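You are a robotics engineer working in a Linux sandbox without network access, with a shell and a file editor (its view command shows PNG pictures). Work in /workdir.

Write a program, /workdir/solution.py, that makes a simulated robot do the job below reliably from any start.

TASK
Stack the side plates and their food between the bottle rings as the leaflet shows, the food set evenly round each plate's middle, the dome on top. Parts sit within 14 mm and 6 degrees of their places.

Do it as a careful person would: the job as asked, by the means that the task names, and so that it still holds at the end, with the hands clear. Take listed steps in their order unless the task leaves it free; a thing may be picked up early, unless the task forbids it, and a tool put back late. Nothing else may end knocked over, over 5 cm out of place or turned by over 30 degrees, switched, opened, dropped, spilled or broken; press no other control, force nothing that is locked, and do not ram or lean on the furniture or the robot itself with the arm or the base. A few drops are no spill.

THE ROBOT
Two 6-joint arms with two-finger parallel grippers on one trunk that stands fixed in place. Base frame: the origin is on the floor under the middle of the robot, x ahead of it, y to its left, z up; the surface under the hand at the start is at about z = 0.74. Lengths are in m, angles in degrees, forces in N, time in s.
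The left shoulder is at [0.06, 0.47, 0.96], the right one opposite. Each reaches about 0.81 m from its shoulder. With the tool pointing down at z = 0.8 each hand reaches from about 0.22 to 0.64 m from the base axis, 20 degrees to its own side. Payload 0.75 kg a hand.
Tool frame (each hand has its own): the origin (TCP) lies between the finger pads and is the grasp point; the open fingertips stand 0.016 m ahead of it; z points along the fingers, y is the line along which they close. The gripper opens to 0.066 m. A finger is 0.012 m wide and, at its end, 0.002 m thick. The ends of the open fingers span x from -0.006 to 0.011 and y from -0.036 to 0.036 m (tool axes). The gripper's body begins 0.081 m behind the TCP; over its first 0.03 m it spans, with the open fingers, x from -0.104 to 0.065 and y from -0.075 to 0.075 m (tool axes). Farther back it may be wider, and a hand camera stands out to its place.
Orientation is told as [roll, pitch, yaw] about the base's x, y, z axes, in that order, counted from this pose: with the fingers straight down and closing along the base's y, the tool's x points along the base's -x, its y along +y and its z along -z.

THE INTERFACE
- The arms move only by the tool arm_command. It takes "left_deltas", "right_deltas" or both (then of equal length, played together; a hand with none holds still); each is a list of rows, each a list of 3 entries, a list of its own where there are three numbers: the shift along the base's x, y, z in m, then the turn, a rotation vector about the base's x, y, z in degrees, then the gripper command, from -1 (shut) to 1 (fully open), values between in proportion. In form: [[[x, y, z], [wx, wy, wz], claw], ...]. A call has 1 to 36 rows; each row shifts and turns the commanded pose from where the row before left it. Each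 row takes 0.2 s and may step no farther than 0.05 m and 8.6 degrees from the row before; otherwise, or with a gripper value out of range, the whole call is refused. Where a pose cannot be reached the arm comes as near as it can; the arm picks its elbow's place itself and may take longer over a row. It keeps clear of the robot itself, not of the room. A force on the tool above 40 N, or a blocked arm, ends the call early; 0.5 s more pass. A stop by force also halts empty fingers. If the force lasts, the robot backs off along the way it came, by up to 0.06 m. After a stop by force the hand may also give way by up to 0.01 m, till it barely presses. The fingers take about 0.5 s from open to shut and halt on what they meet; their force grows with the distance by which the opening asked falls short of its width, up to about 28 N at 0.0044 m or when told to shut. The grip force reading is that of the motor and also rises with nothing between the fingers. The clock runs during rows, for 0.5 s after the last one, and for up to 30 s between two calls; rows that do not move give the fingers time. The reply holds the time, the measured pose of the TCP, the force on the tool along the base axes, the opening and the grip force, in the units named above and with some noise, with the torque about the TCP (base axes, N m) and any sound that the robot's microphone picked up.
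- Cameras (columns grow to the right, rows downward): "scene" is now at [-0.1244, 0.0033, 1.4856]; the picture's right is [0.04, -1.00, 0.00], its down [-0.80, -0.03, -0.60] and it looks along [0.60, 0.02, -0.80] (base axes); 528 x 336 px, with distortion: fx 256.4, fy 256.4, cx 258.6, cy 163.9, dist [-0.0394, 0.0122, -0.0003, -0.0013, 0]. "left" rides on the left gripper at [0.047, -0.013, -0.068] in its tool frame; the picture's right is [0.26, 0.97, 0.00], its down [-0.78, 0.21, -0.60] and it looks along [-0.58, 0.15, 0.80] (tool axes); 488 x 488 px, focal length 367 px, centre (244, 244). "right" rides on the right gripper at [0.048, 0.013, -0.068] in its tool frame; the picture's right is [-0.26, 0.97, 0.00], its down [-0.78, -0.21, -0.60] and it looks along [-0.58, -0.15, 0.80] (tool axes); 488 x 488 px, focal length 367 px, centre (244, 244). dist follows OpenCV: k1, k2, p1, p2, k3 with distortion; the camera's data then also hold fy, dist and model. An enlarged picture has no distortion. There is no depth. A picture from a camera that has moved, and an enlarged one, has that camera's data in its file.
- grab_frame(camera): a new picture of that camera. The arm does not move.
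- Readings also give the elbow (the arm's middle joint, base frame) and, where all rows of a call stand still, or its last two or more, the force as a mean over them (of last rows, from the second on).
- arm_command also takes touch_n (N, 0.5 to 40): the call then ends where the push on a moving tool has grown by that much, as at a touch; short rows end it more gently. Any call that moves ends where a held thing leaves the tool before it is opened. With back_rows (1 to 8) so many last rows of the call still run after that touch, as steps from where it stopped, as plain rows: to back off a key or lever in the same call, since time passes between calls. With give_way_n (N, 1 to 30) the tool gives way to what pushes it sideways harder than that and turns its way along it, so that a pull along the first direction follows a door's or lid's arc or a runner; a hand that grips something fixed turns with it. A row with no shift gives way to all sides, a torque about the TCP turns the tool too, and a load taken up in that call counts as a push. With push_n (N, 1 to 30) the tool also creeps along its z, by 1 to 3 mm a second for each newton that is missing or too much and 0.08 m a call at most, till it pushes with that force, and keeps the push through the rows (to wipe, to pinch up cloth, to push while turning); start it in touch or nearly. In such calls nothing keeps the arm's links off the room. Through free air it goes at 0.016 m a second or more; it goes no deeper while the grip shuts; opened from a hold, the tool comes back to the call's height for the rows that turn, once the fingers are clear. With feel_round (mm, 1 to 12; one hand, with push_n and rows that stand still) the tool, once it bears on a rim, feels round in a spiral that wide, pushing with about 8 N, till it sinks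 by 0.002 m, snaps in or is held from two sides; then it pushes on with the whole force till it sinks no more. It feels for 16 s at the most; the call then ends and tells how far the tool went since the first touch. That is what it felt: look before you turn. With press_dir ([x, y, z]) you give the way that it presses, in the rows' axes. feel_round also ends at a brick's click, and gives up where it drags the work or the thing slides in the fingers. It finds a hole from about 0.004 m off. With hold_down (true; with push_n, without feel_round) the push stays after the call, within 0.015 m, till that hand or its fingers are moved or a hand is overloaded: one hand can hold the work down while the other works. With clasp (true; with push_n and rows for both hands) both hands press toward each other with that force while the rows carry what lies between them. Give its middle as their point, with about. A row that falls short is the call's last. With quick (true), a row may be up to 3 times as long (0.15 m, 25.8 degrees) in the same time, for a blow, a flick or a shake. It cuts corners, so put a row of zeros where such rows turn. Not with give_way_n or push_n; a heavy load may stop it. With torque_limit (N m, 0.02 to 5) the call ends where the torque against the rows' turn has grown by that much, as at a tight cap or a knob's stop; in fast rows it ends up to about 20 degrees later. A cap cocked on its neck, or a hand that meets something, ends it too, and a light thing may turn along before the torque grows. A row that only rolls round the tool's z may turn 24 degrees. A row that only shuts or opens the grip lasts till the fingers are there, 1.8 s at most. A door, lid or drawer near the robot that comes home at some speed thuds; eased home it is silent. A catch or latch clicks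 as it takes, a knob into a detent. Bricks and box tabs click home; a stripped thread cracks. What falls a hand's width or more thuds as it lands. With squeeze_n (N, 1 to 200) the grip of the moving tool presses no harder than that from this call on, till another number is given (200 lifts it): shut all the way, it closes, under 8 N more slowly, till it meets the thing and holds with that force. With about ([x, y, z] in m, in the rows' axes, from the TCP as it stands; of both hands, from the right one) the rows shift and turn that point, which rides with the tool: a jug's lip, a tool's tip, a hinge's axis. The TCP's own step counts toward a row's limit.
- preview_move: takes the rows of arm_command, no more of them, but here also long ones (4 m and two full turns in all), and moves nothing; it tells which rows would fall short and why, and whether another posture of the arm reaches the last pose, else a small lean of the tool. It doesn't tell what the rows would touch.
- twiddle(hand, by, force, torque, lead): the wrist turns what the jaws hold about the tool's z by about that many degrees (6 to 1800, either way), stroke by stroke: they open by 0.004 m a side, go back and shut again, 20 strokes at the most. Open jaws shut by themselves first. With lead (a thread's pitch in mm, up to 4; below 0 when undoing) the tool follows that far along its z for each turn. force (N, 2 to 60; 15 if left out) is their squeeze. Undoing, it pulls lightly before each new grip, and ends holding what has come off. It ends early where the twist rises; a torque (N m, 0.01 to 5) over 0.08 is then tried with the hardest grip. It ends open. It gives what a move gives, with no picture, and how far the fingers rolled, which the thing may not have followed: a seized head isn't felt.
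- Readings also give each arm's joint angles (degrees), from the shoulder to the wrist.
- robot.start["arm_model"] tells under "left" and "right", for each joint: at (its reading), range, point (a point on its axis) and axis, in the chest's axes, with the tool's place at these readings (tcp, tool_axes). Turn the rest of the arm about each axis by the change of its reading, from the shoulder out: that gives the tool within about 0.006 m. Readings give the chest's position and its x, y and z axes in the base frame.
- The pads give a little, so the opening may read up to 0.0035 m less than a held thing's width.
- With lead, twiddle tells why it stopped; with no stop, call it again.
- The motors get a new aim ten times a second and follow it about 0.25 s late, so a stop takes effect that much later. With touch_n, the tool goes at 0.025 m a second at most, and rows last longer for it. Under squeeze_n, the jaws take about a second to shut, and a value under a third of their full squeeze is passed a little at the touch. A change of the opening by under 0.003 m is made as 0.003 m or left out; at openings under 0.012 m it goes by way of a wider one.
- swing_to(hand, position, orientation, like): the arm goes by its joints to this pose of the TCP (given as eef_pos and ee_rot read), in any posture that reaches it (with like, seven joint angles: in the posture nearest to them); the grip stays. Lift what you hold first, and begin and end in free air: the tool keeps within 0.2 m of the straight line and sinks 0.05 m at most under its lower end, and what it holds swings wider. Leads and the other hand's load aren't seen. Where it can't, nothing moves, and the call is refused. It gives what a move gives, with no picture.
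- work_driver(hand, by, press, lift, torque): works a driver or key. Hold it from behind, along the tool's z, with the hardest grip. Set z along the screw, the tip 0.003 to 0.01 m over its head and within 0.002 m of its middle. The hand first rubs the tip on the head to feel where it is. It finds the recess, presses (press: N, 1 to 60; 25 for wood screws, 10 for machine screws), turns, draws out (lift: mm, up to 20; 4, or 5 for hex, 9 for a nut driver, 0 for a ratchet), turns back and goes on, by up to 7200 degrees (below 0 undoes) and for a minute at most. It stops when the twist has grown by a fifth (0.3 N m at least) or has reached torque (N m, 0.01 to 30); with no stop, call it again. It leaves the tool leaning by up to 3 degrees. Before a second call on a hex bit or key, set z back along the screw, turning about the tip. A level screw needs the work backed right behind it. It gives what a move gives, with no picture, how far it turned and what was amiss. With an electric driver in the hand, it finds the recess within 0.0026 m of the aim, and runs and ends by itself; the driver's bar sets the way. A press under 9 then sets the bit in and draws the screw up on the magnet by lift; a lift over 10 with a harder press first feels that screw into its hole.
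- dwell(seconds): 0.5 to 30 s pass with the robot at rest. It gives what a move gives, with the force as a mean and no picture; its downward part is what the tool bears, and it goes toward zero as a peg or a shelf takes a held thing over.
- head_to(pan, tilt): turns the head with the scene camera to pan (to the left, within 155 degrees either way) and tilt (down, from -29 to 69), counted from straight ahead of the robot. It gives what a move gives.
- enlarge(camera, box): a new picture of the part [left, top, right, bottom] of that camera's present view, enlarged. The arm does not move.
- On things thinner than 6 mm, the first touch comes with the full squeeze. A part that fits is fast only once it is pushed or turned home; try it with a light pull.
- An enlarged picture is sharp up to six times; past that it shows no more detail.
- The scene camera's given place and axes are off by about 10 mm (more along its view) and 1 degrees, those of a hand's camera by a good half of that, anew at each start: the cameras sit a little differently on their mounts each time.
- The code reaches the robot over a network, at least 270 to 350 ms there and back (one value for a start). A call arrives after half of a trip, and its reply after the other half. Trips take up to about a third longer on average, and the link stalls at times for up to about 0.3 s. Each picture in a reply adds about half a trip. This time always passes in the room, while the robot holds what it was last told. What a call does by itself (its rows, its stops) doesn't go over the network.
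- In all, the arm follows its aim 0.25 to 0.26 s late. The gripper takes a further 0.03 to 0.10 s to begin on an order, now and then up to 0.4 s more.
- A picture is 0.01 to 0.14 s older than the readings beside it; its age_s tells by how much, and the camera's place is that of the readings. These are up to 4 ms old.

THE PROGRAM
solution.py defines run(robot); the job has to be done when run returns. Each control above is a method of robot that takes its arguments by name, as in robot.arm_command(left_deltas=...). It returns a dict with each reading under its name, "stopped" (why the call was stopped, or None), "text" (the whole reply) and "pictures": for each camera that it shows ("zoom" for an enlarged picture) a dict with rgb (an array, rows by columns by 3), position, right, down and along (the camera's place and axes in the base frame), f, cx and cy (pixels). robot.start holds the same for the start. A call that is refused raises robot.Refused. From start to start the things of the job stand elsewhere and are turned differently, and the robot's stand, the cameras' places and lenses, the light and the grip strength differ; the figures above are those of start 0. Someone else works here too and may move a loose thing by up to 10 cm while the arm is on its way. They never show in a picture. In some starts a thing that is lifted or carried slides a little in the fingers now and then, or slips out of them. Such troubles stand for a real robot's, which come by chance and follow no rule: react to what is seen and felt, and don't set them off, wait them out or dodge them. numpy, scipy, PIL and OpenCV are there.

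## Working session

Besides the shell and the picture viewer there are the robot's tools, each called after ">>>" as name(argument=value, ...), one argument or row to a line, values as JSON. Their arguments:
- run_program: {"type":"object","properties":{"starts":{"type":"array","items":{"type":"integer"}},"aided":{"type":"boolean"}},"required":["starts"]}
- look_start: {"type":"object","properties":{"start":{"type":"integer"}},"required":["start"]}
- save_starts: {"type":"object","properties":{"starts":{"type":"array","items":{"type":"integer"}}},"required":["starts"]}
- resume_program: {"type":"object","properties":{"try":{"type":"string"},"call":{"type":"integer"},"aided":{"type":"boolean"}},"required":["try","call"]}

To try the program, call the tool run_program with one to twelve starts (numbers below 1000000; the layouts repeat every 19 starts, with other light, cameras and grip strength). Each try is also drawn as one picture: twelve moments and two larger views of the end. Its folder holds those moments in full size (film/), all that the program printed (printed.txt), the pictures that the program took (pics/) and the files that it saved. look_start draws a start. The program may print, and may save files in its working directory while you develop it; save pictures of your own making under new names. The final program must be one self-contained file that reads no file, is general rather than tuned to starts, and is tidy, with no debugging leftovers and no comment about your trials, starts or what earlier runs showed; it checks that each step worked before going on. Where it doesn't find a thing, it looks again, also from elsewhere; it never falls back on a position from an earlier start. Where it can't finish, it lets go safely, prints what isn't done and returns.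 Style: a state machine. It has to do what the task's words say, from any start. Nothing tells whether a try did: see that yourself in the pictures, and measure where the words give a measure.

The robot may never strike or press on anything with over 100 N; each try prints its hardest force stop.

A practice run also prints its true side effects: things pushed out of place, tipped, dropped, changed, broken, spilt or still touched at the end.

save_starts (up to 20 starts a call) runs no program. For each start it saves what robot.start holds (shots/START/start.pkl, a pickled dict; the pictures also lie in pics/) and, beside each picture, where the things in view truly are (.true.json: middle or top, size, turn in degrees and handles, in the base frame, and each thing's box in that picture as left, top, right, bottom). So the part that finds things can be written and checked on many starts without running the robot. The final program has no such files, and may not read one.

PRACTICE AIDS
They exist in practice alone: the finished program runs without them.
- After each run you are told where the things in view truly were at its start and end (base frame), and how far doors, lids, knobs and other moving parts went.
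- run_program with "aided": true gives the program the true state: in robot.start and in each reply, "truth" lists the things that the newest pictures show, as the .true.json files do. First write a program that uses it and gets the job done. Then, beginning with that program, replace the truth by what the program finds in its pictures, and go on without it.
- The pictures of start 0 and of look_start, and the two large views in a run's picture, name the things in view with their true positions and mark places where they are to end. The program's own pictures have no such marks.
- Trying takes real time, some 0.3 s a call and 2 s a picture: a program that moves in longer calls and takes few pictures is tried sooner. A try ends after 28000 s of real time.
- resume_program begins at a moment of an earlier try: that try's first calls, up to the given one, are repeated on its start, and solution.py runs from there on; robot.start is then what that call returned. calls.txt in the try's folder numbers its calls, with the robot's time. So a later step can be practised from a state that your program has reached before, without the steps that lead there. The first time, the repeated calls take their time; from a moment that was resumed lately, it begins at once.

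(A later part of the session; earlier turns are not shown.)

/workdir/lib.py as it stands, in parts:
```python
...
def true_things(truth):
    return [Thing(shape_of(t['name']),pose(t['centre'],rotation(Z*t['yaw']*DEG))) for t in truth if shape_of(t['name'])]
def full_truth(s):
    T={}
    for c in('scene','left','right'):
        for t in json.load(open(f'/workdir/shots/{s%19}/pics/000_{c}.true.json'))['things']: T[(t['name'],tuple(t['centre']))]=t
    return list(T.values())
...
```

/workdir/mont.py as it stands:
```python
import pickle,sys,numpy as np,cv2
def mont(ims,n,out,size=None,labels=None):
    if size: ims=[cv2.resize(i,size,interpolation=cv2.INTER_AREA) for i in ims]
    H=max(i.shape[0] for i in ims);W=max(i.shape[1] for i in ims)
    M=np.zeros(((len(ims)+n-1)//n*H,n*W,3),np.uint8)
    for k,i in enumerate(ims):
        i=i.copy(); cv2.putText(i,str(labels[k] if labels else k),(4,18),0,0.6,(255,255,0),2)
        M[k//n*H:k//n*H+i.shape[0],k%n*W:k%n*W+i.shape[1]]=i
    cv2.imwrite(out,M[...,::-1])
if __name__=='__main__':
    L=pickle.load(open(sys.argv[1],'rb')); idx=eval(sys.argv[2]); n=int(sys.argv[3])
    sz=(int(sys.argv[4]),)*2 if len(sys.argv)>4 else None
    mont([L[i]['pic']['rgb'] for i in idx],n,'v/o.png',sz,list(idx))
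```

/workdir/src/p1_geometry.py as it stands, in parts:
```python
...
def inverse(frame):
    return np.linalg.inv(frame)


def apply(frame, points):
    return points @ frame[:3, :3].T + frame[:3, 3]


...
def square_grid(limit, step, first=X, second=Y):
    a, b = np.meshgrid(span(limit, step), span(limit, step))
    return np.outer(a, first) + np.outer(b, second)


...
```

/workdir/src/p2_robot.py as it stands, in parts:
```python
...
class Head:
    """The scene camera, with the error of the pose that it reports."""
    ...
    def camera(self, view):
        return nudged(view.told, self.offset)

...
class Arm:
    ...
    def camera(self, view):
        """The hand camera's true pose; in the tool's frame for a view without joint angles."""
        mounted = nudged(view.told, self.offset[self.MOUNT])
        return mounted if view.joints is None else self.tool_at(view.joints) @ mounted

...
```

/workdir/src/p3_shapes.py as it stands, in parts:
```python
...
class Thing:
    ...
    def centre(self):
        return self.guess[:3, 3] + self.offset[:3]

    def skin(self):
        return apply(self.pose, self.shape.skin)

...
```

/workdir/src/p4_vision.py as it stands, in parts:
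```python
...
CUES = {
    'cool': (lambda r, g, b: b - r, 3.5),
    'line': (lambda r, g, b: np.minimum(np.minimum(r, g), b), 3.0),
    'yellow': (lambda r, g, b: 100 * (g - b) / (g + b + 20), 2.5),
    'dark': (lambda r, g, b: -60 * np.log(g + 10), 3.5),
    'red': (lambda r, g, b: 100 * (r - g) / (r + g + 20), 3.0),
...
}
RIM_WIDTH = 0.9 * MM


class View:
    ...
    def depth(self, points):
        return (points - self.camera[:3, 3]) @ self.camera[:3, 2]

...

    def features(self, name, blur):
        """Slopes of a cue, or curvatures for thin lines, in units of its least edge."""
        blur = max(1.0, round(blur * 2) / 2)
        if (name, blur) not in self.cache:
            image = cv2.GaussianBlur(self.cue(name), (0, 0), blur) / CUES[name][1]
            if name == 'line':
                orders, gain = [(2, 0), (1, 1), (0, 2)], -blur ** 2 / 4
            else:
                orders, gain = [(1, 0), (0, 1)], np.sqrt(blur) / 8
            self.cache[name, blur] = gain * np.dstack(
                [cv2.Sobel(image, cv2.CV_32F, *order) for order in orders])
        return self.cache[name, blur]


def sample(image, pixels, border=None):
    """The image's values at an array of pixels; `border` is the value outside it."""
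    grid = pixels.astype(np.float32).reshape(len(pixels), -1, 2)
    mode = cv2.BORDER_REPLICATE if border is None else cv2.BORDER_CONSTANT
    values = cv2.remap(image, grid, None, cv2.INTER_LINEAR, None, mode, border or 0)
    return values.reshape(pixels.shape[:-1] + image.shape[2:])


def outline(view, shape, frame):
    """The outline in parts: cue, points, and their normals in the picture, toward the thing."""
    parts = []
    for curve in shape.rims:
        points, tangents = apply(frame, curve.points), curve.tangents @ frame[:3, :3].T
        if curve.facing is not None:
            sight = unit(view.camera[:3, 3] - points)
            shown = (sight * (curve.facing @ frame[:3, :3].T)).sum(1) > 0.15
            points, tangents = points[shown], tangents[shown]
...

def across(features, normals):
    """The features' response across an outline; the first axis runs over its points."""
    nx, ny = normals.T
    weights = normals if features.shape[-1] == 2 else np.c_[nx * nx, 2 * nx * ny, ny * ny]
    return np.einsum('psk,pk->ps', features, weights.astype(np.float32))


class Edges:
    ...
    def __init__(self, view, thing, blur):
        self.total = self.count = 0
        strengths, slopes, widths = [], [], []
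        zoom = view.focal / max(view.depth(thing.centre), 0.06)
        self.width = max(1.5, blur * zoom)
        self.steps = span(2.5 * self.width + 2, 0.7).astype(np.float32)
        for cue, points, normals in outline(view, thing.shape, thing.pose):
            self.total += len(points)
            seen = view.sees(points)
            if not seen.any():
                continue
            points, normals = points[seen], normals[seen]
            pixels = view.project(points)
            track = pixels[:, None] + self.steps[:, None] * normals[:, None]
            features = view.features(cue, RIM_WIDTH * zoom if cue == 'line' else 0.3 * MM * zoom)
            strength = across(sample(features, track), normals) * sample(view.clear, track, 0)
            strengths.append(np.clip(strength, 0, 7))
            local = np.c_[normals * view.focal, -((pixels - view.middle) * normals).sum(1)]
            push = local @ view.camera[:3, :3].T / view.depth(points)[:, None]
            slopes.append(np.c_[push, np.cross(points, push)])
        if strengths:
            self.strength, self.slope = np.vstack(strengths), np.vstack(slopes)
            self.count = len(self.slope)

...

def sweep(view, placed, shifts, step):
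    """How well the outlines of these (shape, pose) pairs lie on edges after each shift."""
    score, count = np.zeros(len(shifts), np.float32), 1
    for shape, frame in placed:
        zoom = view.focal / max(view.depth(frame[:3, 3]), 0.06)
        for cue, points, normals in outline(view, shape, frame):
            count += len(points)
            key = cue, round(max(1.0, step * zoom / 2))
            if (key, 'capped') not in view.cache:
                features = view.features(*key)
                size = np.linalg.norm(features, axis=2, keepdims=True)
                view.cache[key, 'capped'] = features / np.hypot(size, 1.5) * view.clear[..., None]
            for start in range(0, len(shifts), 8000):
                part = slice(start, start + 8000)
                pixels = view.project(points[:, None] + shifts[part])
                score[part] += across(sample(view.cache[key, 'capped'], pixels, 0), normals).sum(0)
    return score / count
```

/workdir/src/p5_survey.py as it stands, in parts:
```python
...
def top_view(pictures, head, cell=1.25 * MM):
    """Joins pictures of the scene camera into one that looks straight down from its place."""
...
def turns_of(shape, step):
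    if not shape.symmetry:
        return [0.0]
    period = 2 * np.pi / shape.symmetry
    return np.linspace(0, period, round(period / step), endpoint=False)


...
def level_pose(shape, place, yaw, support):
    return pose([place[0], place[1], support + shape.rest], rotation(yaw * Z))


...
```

View /workdir/v/o0.png

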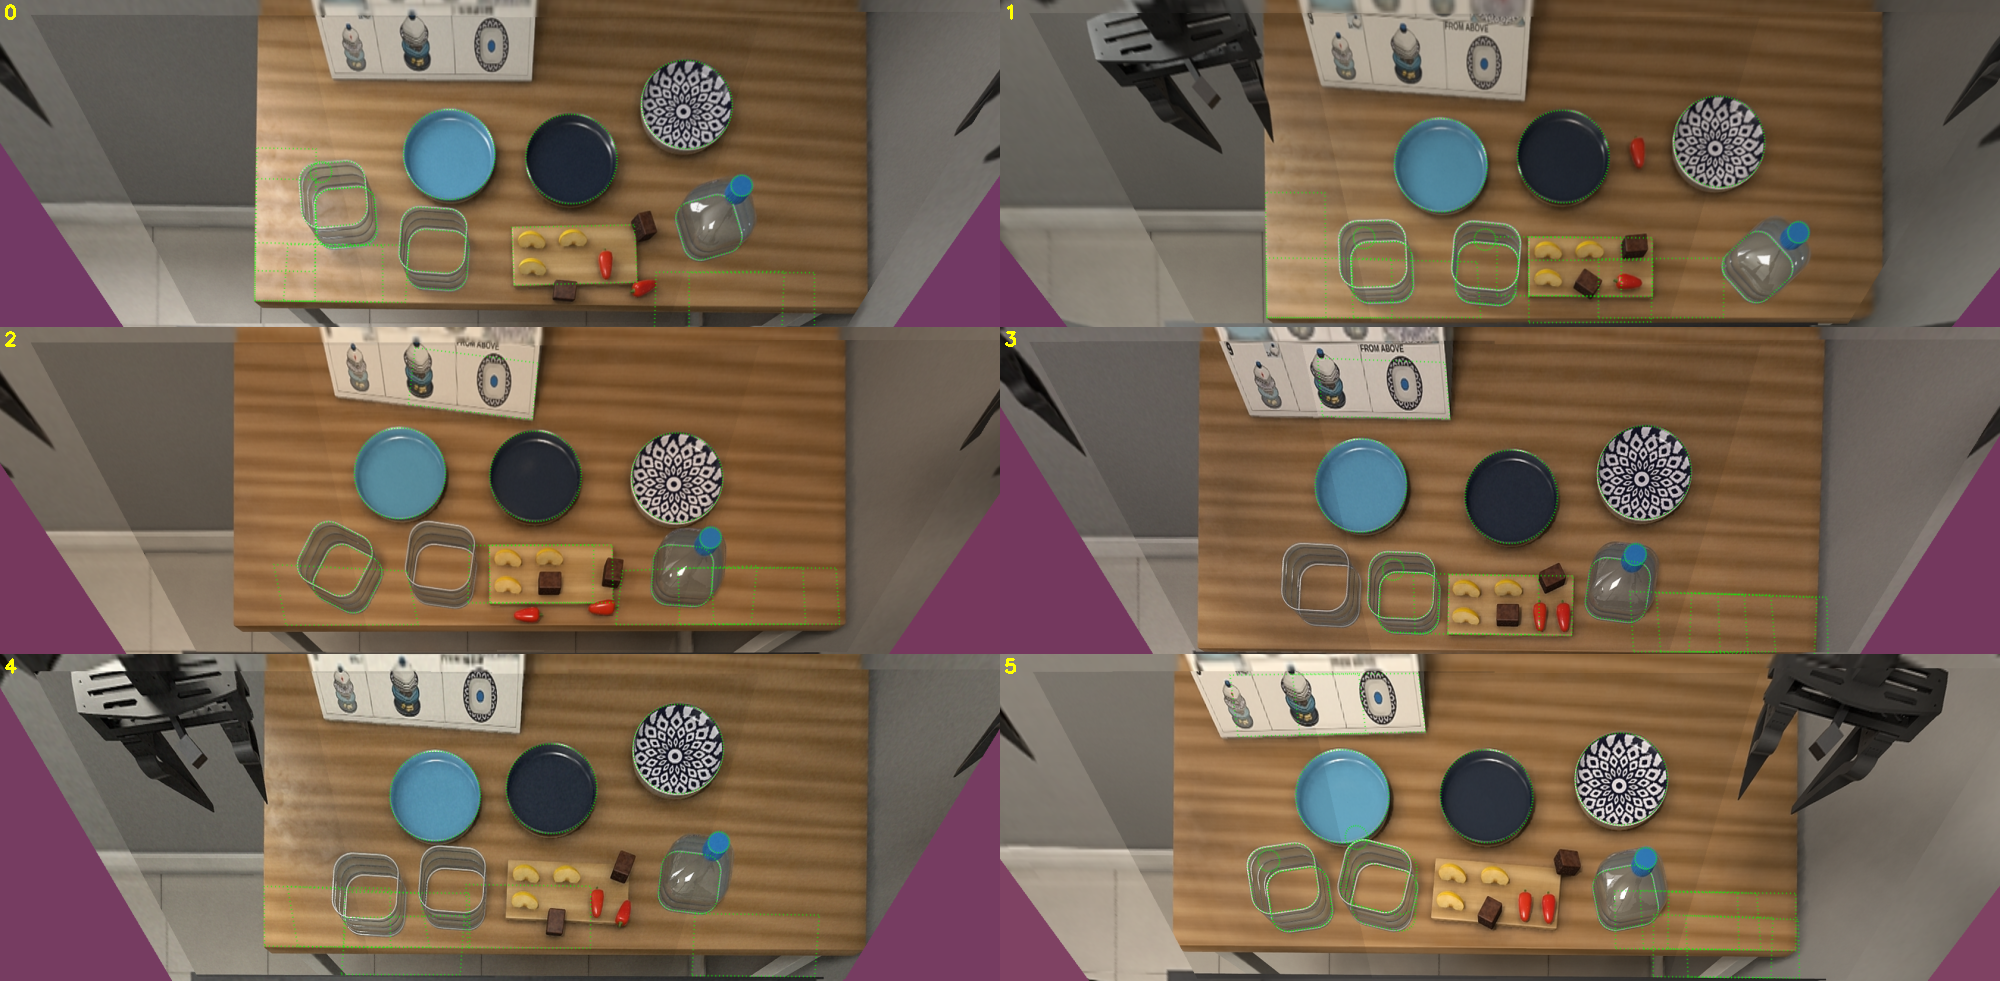

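View /workdir/v/leaf_full.png

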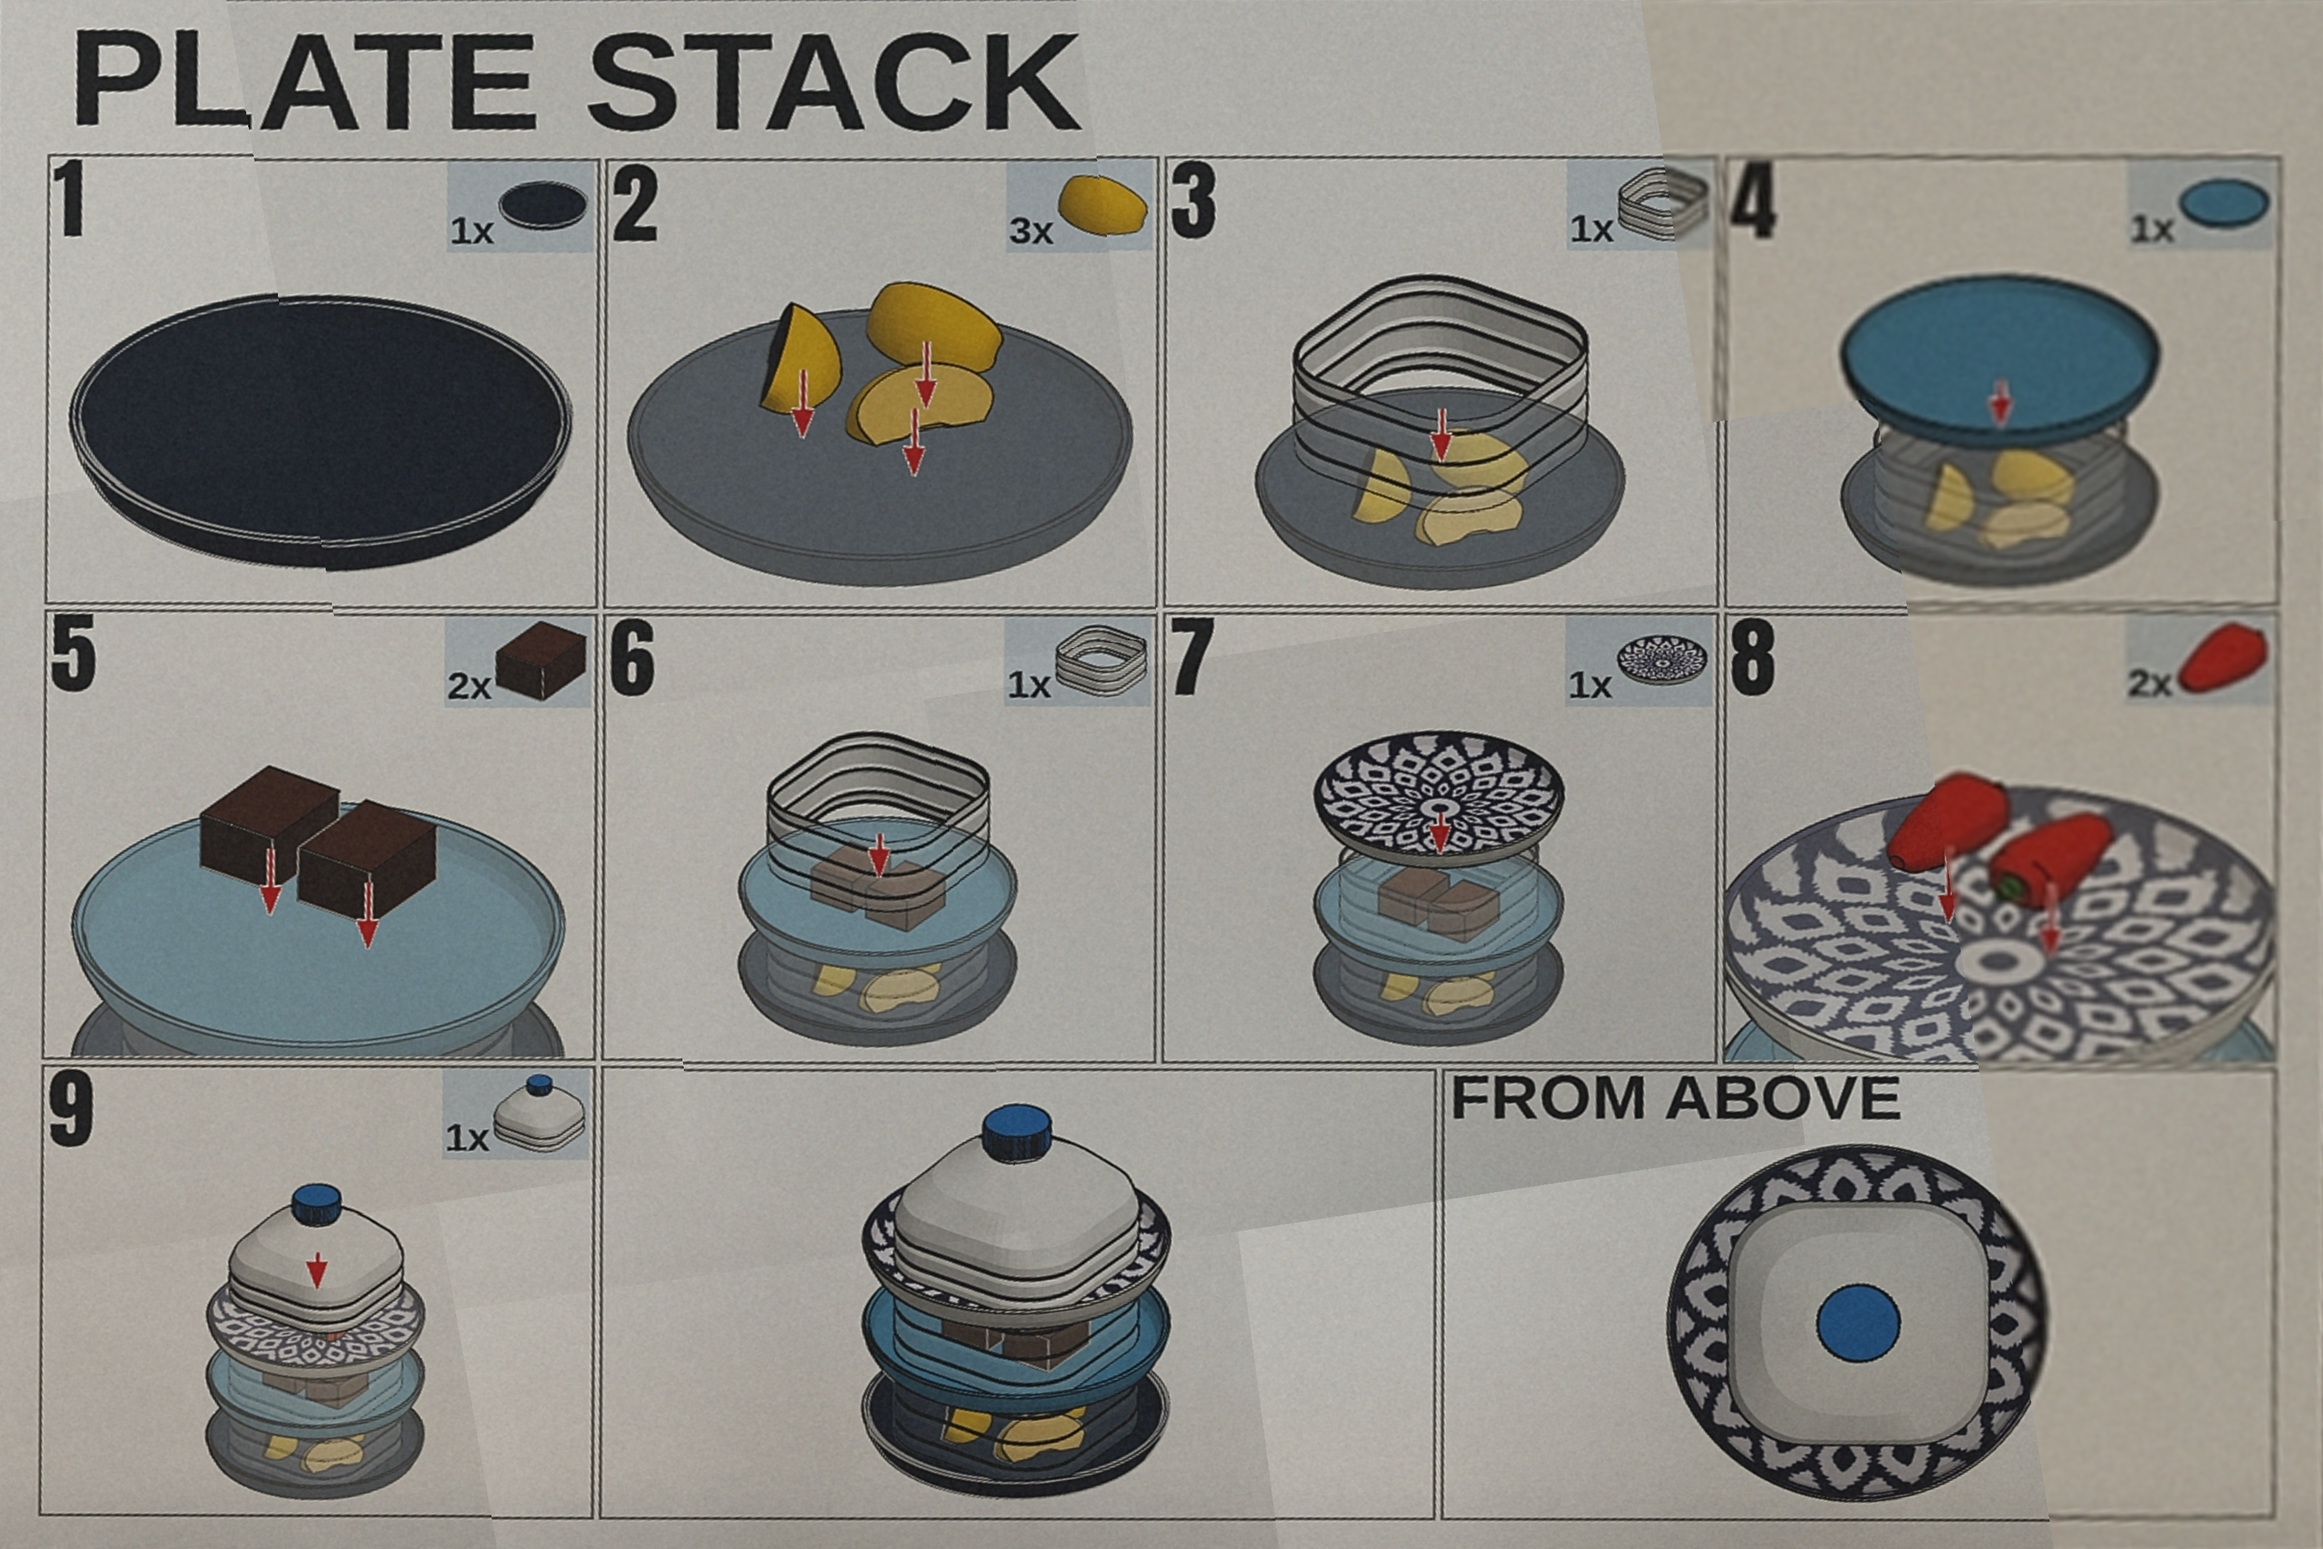

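```bash
cd /workdir; cat > t_s2.py <<'E'
from lib import *
for s in(21,26,28,20):
    L=pickle.load(open(f'runs/007_start{s}/log.pkl','rb')); head=Head()
    v=top_view([L[i]['pic'] for i in(0,1,3,2)],head); T=true_things(full_truth(s))
    places = square_grid(0.9, 6 * MM) + 0.5 * X
    places = places[(places[:, 0] > 0.2) & (places[:, 0] < 0.9)]
    for shape in(RING,BOARD,DOME):
        yaws=turns_of(shape,7.5*DEG)
        S=np.array([sweep(v,[(shape,level_pose(shape,0*X,y,TABLE_Z))],places,5*MM) for y in yaws]).max(0)
        far=np.ones(len(places),bool); r=[]
        for t in T:
            if t.shape is shape:
                d=np.linalg.norm(places[:,:2]-t.centre[:2],axis=1); r.append(S[d<.04].max()); far&=d>.05
        print(s,shape.name,np.round(r,2),'other',S[far].max().round(2),places[far][S[far].argmax()])
E
python3 t_s2.py
```

```text
21 bottle ring [0.23 0.24] other 0.29 [0.872 0.288 0.   ]
21 board [0.65] other 0.48 [ 0.344 -0.384  0.   ]
21 dome [0.49] other 0.34 [0.818 0.204 0.   ]
26 bottle ring [0.19 0.2 ] other 0.3 [0.818 0.024 0.   ]
26 board [0.34] other 0.52 [0.356 0.36  0.   ]
26 dome [0.34] other 0.32 [0.818 0.024 0.   ]
28 bottle ring [0.92 0.24] other 0.26 [0.872 0.24  0.   ]
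28 board [0.45] other 0.55 [ 0.29  -0.444  0.   ]
28 dome [0.61] other 0.59 [0.398 0.42  0.   ]
20 bottle ring [0.28 0.18] other 0.28 [0.842 0.018 0.   ]
20 board [0.47] other 0.48 [ 0.272 -0.534  0.   ]
20 dome [0.5] other 0.32 [0.788 0.018 0.   ]
```

```bash
cd /workdir; python3 - <<'E'
import re
s=open('src/p4_vision.py').read()
i=s.index('def sweep(')
s=s[:i]+'''def sweep(view, placed, shifts, step):
    """How well the outlines of these (shape, pose) pairs lie on edges after each shift."""
    score, count = np.zeros(len(shifts), np.float32), 1
    rows, columns = view.clear.shape
    shifts = shifts.astype(np.float32) @ view.camera[:3, :3].astype(np.float32)
    for shape, frame in placed:
        zoom = view.focal / max(view.depth(frame[:3, 3]), 0.06)
        for cue, points, normals in outline(view, shape, frame):
            count += len(points)
            edges = view.thick_edges(cue, zoom, step)
            ways = np.rint(np.arctan2(normals[:, 1], normals[:, 0]) * WAYS / (2 * np.pi)) % WAYS
            for point, way in zip(apply(inverse(view.camera), points).astype(np.float32), ways):
                x, y, z = (point + shifts).T
                scale = view.focal / np.maximum(z, 0.01)
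                column = (x * scale + view.middle[0] + 0.5).clip(0, columns - 1).astype(int)
                row = (y * scale + view.middle[1] + 0.5).clip(0, rows - 1).astype(int)
                score += edges[int(way)][row, column]
    return score / (100 * count)
'''
s=s.replace('''    def features(self, name, blur):
        """Slopes of a cue, or curvatures for thin lines, in units of its least edge."""
        blur = max(1.0, round(blur * 2) / 2)
''','''    def features(self, name, zoom):
        """Slopes of a cue, or curvatures for thin lines, in units of its least edge."""
        blur = max(1.0, round(2 * zoom * (RIM_WIDTH if name == 'line' else 0.3 * MM)) / 2)
''')
s=s.replace('''        return self.cache[name, blur]

''','''        return self.cache[name, blur]

    def thick_edges(self, name, zoom, step):
        """For each way that an edge may face, how well one shows within half a step, in %."""
        radius = max(1, round(0.5 * step * zoom))
        if (name, radius, 'thick') not in self.cache:
            features = self.features(name, zoom)
            scale = 100 * self.clear / np.hypot(np.linalg.norm(features, axis=2), 1.5)
            layers = []
            for angle in np.arange(WAYS) * 2 * np.pi / WAYS:
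                weights = weights_across(features, np.array([[np.cos(angle), np.sin(angle)]]))
                layer = cv2.dilate((features @ weights[0] * scale).astype(np.float32),
                                   np.ones((2 * radius + 1,) * 2, np.uint8))
                layer -= cv2.blur(layer, (10 * radius + 1,) * 2)
                layers.append(np.pad(layer[1:-1, 1:-1], 1).clip(-100, 100).astype(np.int8))
            self.cache[name, radius, 'thick'] = layers
        return self.cache[name, radius, 'thick']

''')
s=s.replace('''def across(features, normals):
    """The features' response across an outline; the first axis runs over its points."""
    nx, ny = normals.T
    weights = normals if features.shape[-1] == 2 else np.c_[nx * nx, 2 * nx * ny, ny * ny]
    return np.einsum('psk,pk->ps', features, weights.astype(np.float32))
''','''def weights_across(features, normals):
    """The weights that give the features' response along each of these normals."""
    nx, ny = normals.T
    weights = normals if features.shape[-1] == 2 else np.c_[nx * nx, 2 * nx * ny, ny * ny]
    return weights.astype(np.float32)
''')
s=s.replace('''            features = view.features(cue, RIM_WIDTH * zoom if cue == 'line' else 0.3 * MM * zoom)
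            strength = across(sample(features, track), normals) * sample(view.clear, track, 0)
            strengths.append(np.clip(strength, 0, 7))
''','''            features = sample(view.features(cue, zoom), track)
            strength = np.einsum('psk,pk->ps', features, weights_across(features, normals))
            strengths.append(np.clip(strength, 0, 7) * sample(view.clear, track, 0))
''')
s=s.replace("RIM_WIDTH = 0.9 * MM\n","RIM_WIDTH = 0.9 * MM\nWAYS = 16\n")
open('src/p4_vision.py','w').write(s)
E
cat > t_s2.py <<'E'
from lib import *
if len(sys.argv)>1: CUES['light']=(lambda r,g,b: 200*(g-r)/(g+r+20)+float(sys.argv[1])*np.log(g+10),1.5)
for s in(21,26,28,20,0,11,4,24):
    L=pickle.load(open(f'runs/007_start{s}/log.pkl','rb')); head=Head()
    v=top_view([L[i]['pic'] for i in(0,1,3,2)],head); T=true_things(full_truth(s))
    places = square_grid(0.9, 6 * MM) + 0.5 * X
    places = places[(places[:, 0] > 0.2) & (places[:, 0] < 0.9)]
    t0=time.time(); o=[]
    for shape in((RING,BOARD,DOME,NAVY) if len(sys.argv)<2 else [BOARD]):
        yaws=turns_of(shape,(4 if shape is BOARD else 7.5)*DEG)
        S=np.array([sweep(v,[(shape,level_pose(shape,0*X,y,TABLE_Z))],places,7*MM) for y in yaws]).max(0)
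        far=np.ones(len(places),bool); r=[]
        for t in T:
            if t.shape.skin.shape==shape.skin.shape:
                d=np.linalg.norm(places[:,:2]-t.centre[:2],axis=1); r.append(S[d<.04].max()); far&=d>.05
        o+=[shape.name,np.round(r,2),S[far].max().round(2)]
    print(s,*o,'%.1f'%(time.time()-t0))
E
python3 t_s2.py & python3 t_s2.py 0 > v/a.txt; python3 t_s2.py 15 >>v/a.txt;  wait; cat v/a.txt
```

```text
21 bottle ring [0.43 0.43] 0.23 board [0.37] 0.3 dome [0.42] 0.31 navy plate [0.35 0.34 0.29] 0.2 4.7
26 bottle ring [0.27 0.27] 0.17 board [0.29] 0.28 dome [0.37] 0.26 navy plate [0.33 0.32 0.31] 0.16 4.9
28 bottle ring [0.42 0.41] 0.2 board [0.44] 0.32 dome [0.4] 0.34 navy plate [0.35 0.33 0.3 ] 0.19 4.8
20 bottle ring [0.38 0.38] 0.17 board [0.41] 0.33 dome [0.37] 0.27 navy plate [0.33 0.33 0.29] 0.19 4.7
0 bottle ring [0.35 0.4 ] 0.23 board [0.41] 0.3 dome [0.4] 0.28 navy plate [0.34 0.33 0.3 ] 0.17 4.9
11 bottle ring [0.47 0.48] 0.26 board [0.48] 0.31 dome [0.41] 0.32 navy plate [0.35 0.34 0.29] 0.13 5.0
4 bottle ring [0.4 0.4] 0.17 board [0.37] 0.32 dome [0.37] 0.28 navy plate [0.33 0.33 0.3 ] 0.17 4.4
24 bottle ring [0.4  0.39] 0.18 board [0.5] 0.33 dome [0.4] 0.29 navy plate [0.36 0.34 0.3 ] 0.16 4.8
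21 board [0.26] 0.2 2.5
26 board [0.12] 0.2 2.6
28 board [0.3] 0.22 2.8
20 board [0.19] 0.18 2.6
0 board [0.27] 0.2 2.5
11 board [0.27] 0.22 2.7
4 board [0.23] 0.18 2.7
24 board [0.3] 0.23 2.6
21 board [0.33] 0.27 2.9
26 board [0.19] 0.21 2.7
28 board [0.39] 0.25 2.3
20 board [0.3] 0.2 2.4
0 board [0.36] 0.25 2.4
11 board [0.39] 0.26 2.3
4 board [0.31] 0.24 2.6
24 board [0.41] 0.29 2.5
```

```bash
cd /workdir; cat servo.py; cat e4.py; python3 - <<'E'
import pickle
L=pickle.load(open('runs/007_start21/log.pkl','rb'))
for l in L[:6]: print(l['pic']['rgb'].shape,l['pic']['f'],l['pic']['cx'],l['pic']['cy'],list(l['pic'].keys()))
S=pickle.load(open('runs/008_start0/servo.pkl','rb'))
print(S[3]['read']['text']); print(S[0]['read'].keys())
E
ls runs runs/005_start0; cat runs/005_start0/printed.txt | tail -30
```

```text
import pickle,sys
from explib import *
h='right'
for s in (0,11):
    L=pickle.load(open(f'runs/008_start{s}/servo.pkl','rb'))
    pc=np.array(L[0]['read'][h+'_eef_pos']); Rc=rpy(L[0]['read'][h+'_ee_rot'])
    for i,l in enumerate(L[1:]):
        for d,w,g in l['rows']: pc=pc+d; Rc=rv(w)@Rc
        rd=l['read']; p=np.array(rd[h+'_eef_pos']); R=rpy(rd[h+'_ee_rot']); q=ik(h,p,R); qc=ik(h,pc,Rc); qt=ik(h,l['p'],l['R'])
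        k=[0,1,3,4,5,6]
        if s==0 and i<54 or s==11 and i<28: print(l['tag'].ljust(6),'%6.1f'%rd['time'],'err',((p-l['p'])*1000).round(1),tov(R@l['R'].T).round(1),'q-qt',(q-qt)[k].round(2),'q-qc',(q-qc)[k].round(2) if qc is not None else None, np.round(rd[h+'_ft_force']))
def run(robot):
    x=X(robot); T=list(x.truth)
    rows={}
    for h in('left','right'):
        rows[h]=x.rows(h,[0.305,-0.584*SG[h],1.08],Rz(-25*SG[h])@R0,step=0.5,ang=90)[0]
    x.upd(robot.arm_command(**{h+'_deltas':[[(np.array(r[0])/16).tolist(),(np.array(r[1])/16).tolist(),1]]*16 for h,r in rows.items()}))
    x.upd(robot.head_to(pan=0,tilt=48))
    p=x.snap('scene','all')
    for y in(0.38,-0.05,-0.48):
        u,v=proj(p,[0.48,y,0.75]); k=p['f']/256; x.zoom('scene',[u-100*k,v-63*k,u+100*k,v+63*k],'tile')
    for t in T:
        if 'plate' in t['name'] or 'bottle' in t['name'] or 'board' in t['name']:
            u,v=proj(p,t['centre']); w=60 if 'board' in t['name'] else 44; x.zoom('scene',[u-w,v-w*.636,u+w,v+w*.636],t['name'])
    if abs(T[0]['centre'][0]-0.574)<1e-4:
        h='right'; c=p['position']; P=np.array([0.36,-0.1,1.02]); d=P-c; d/=np.linalg.norm(d)
        pitch=np.degrees(np.arcsin(-d[2])); az=np.degrees(np.arctan2(d[1],d[0]))
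        x.go(h,P,R0)
        for roll,g in((0,1),(0,-1),(90,1),(180,1)):
            R=Rz(az)@Ry(pitch-8)@Rz(roll)@R0; print(ik(h,P,R)); x.grip[h]=g
            x.go(h,P,R,hold=3); u,v=proj(p,P-R[:,2]*0.06); x.zoom('scene',[u-80,v-51,u+80,v+51],'grip')
    x.save()
(336, 528, 3) 259.1 258.6 163.9 ['position', 'right', 'down', 'along', 'f', 'cx', 'cy', 'fy', 'dist', 'model', 'age_s', 'rgb']
(335, 528, 3) 660.6 531.8 130.4 ['position', 'right', 'down', 'along', 'f', 'cx', 'cy', 'age_s', 'rgb']
(335, 528, 3) 670.1 228.0 130.2 ['position', 'right', 'down', 'along', 'f', 'cx', 'cy', 'age_s', 'rgb']
(335, 528, 3) 654.1 -74.5 130.5 ['position', 'right', 'down', 'along', 'f', 'cx', 'cy', 'age_s', 'rgb']
(335, 528, 3) 1541.9 153.6 202.6 ['position', 'right', 'down', 'along', 'f', 'cx', 'cy', 'age_s', 'rgb']
(335, 528, 3) 1541.9 578.1 208.7 ['position', 'right', 'down', 'along', 'f', 'cx', 'cy', 'age_s', 'rgb']
time: 4.4
left_eef_pos: [0.3402, 0.0946, 0.9892]
left_ee_rot: [1.1, 0.7, -0.3]
left_ft_force: [1.8, -1.0, 1.0]
left_moment: [0.03, 0.03, -0.05]
left_width: 0.0661
left_gripper_force: 0.0
left_joint angles: [53.3, 23.4, 0.0, 70.9, -0.1, 87.0, 53.0]
left_elbow: [0.164, 0.3311, 1.2121]
right_eef_pos: [0.3864, -0.1132, 0.9697]
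right_ee_rot: [-4.3, 10.7, -32.8]
right_ft_force: [-10.1, -10.1, -2.8]
right_moment: [0.06, -0.14, 0.08]
right_width: 0.0661
right_gripper_force: 0.0
right_joint angles: [43.7, 31.2, 0.0, 62.6, 9.4, 92.9, 76.0]
right_elbow: [0.2089, -0.3271, 1.186]
right joints allow a turn about the tool's z of: [90.0, -250.0]
chest position: [0.0002, 0.0001, 0.9599]
chest axes: [[1.0, 0.0, 0.0], [0.0, 1.0, 0.0], [0.0, 0.0, 1.0]]
head pan, tilt: [2.2, 53.4]
dict_keys(['stopped', 'text', 'time', 'left_eef_pos', 'left_ee_rot', 'left_ft_force', 'left_moment', 'left_width', 'left_gripper_force', 'left_joint angles', 'left_elbow', 'right_eef_pos', 'right_ee_rot', 'right_ft_force', 'right_moment', 'right_width', 'right_gripper_force', 'right_joint angles', 'right_elbow', 'chest position', 'chest axes', 'head pan, tilt', 'arm_model'])
runs:
002_start1
003_start0
004_start0
005_start0
006_start0
006_start11
006_start4
007_start0
007_start11
007_start20
007_start21
007_start22
007_start24
007_start25
007_start26
007_start27
007_start28
007_start29
007_start4
008_start0
008_start11

runs/005_start0:
calls.txt
film
film.png
log.pkl
pics
printed.txt
solution.py
open [ 0.5003 -0.2152  0.8468] [-13.7, -0.4, 132.9] F [-1.3, -0.6, -2.0] M [0.02, -0.13, 0.15] w 0.0241 0.1 | [0.573, -0.153, 0.75] -94.0 0 [0.74, 0.76]
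clear [ 0.5019 -0.2142  0.94  ] [-12.9, -0.7, 132.7] F [0.4, -0.9, -6.4] M [0.13, -0.12, 0.07] w 0.0241 0.1 | [0.573, -0.153, 0.75] -94.0 0 [0.74, 0.76]
patt 22 [  7.9518  40.9879   0.      90.4059   0.      26.6062 -90.    ]
above [ 0.5976 -0.395   0.7949] [-22.3, 0.0, 98.0] F [0.3, 1.1, 2.6] M [-0.03, -0.14, -0.04] w 0.0241 0.1 | [0.69, -0.382, 0.75] -89.0 0 [0.74, 0.76]
STOPPED stopped in row 10 (right hand): the force on the tool changed by as much as was asked; the commanded pose now lies on the row's line, as far along as the tool got
touch [ 0.5945 -0.3955  0.7623] [-21.9, -0.4, 97.6] F [-1.3, -0.9, 2.4] M [-0.12, -0.01, -0.06] w 0.0241 0.2 | [0.69, -0.382, 0.75] -89.0 0 [0.74, 0.76]
back [ 0.5944 -0.3956  0.7624] [-21.8, -0.5, 97.6] F [0.2, 0.3, -1.0] M [-0.04, -0.12, -0.03] w 0.0238 0.2 | [0.69, -0.382, 0.75] -89.0 0 [0.74, 0.76]
shut [ 0.5946 -0.3942  0.7635] [-21.9, 0.2, 98.4] F [-0.4, -0.1, 0.0] M [-0.07, -0.3, 0.23] w 0.0038 28.2 | [0.687, -0.384, 0.75] -90.0 0 [0.74, 0.76]
lift2 [ 0.5902 -0.3941  0.7717] [-20.5, -0.2, 97.9] F [7.4, 2.5, -8.5] M [-0.02, -0.09, -0.01] w 0.0038 27.9 | [0.682, -0.385, 0.754] -92.0 3 [0.739, 0.769]
lift8 [ 0.5864 -0.3943  0.8242] [-19.2, -0.3, 97.9] F [-0.8, 1.2, -10.1] M [0.01, 0.1, -0.06] w 0.0038 28.0 | [0.678, -0.384, 0.802] -92.0 6 [0.781, 0.822]
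lift8 [ 0.5864 -0.3943  0.8242] [-19.2, -0.3, 97.9] F [-0.8, 1.2, -10.1] M [0.01, 0.1, -0.06] w 0.0038 28.0 | [0.678, -0.384, 0.802] -92.0 6 [0.781, 0.822]
dwell [ 0.5879 -0.3947  0.8272] [-19.5, -0.3, 97.9] F [2.9, 0.8, -8.4] M [-0.02, 0.14, -0.03] w 0.0038 28.1 | [0.679, -0.384, 0.804] -92.0 6 [0.784, 0.825]
STOPPED stopped in row 6 (right hand): the force on the tool changed by as much as was asked; the commanded pose now lies on the row's line, as far along as the tool got
down [ 0.594  -0.3941  0.826 ] [-21.4, -0.3, 97.9] F [3.4, 0.4, -3.0] M [-0.02, 0.12, -0.02] w 0.0038 28.4 | [0.686, -0.384, 0.806] -92.0 4 [0.788, 0.824]
open [ 0.5941 -0.3941  0.8261] [-21.4, -0.3, 97.8] F [3.7, 1.2, -1.2] M [-0.04, 0.18, -0.04] w 0.0238 0.1 | [0.685, -0.384, 0.75] -92.0 0 [0.74, 0.76]
clear [ 0.5947 -0.3936  0.915 ] [-20.5, -0.4, 98.0] F [0.5, 0.2, -5.4] M [0.06, -0.12, -0.07] w 0.0238 0.0 | [0.685, -0.384, 0.75] -92.0 0 [0.74, 0.76]
navy 0 [  29.9124   46.6675    0.       75.0719    0.       58.2606 -102.0876]
above [ 0.5047 -0.2129  0.7946] [-0.2, 0.3, 132.4] F [-1.0, -1.4, 3.0] M [0.13, -0.09, 0.08] w 0.0238 0.0 | [0.573, -0.153, 0.75] -94.0 0 [0.74, 0.76]
STOPPED stopped in row 11 (right hand): the force on the tool changed by as much as was asked; the commanded pose now lies on the row's line, as far along as the tool got
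touch [ 0.5048 -0.2124  0.7624] [0.0, 0.1, 132.3] F [-0.9, 0.3, 0.9] M [-0.01, -0.19, -0.07] w 0.0238 0.0 | [0.573, -0.153, 0.75] -94.0 0 [0.74, 0.76]
back [ 0.5047 -0.2124  0.7625] [0.1, 0.1, 132.3] F [1.1, -0.2, -1.0] M [0.04, -0.22, -0.04] w 0.0238 0.8 | [0.573, -0.153, 0.75] -94.0 0 [0.74, 0.76]
shut [ 0.5056 -0.2123  0.7628] [-0.2, 0.2, 132.3] F [8.6, 4.8, -0.2] M [0.21, -0.2, -0.05] w 0.008 28.0 | [0.571, -0.155, 0.75] -94.0 0 [0.74, 0.76]
lift2 [ 0.5045 -0.2129  0.7771] [0.1, 0.1, 132.3] F [4.2, 3.1, -5.3] M [0.3, -0.43, 0.0] w 0.007 27.3 | [0.569, -0.156, 0.757] -94.0 5 [0.736, 0.778]
lift8 [ 0.5024 -0.2144  0.83  ] [1.3, -0.1, 132.3] F [0.7, -0.3, -7.9] M [0.14, -0.17, -0.04] w 0.0038 28.1 | [0.56, -0.16, 0.782] -90.0 23 [0.721, 0.844]
lift8 [ 0.5024 -0.2144  0.83  ] [1.3, -0.1, 132.3] F [0.7, -0.3, -7.9] M [0.14, -0.17, -0.04] w 0.0038 28.1 | [0.56, -0.16, 0.783] -90.0 23 [0.721, 0.845]
dwell [ 0.5034 -0.2136  0.8329] [1.0, -0.1, 132.3] F [2.3, 1.2, -6.7] M [0.01, -0.07, -0.03] w 0.0038 28.5 | [0.56, -0.16, 0.784] -90.0 24 [0.72, 0.847]
STOPPED stopped in row 9 (right hand): the force on the tool changed by as much as was asked; the commanded pose now lies on the row's line, as far along as the tool got
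down [ 0.507  -0.2115  0.8237] [-0.2, 0.2, 132.3] F [-6.1, -3.2, -2.6] M [0.24, -0.37, -0.01] w 0.0038 28.0 | [0.566, -0.157, 0.779] -91.0 20 [0.723, 0.835]
open [ 0.5054 -0.2129  0.824 ] [0.4, 0.2, 132.3] F [-2.1, -2.0, -0.5] M [-0.06, 0.11, 0.06] w 0.0238 0.0 | [0.56, -0.162, 0.75] -93.0 0 [0.74, 0.76]
clear [ 0.5056 -0.2126  0.9147] [1.4, 0.0, 132.3] F [0.8, -0.6, -5.4] M [0.09, -0.08, 0.05] w 0.0238 0.1 | [0.56, -0.162, 0.75] -93.0 0 [0.74, 0.76]
```

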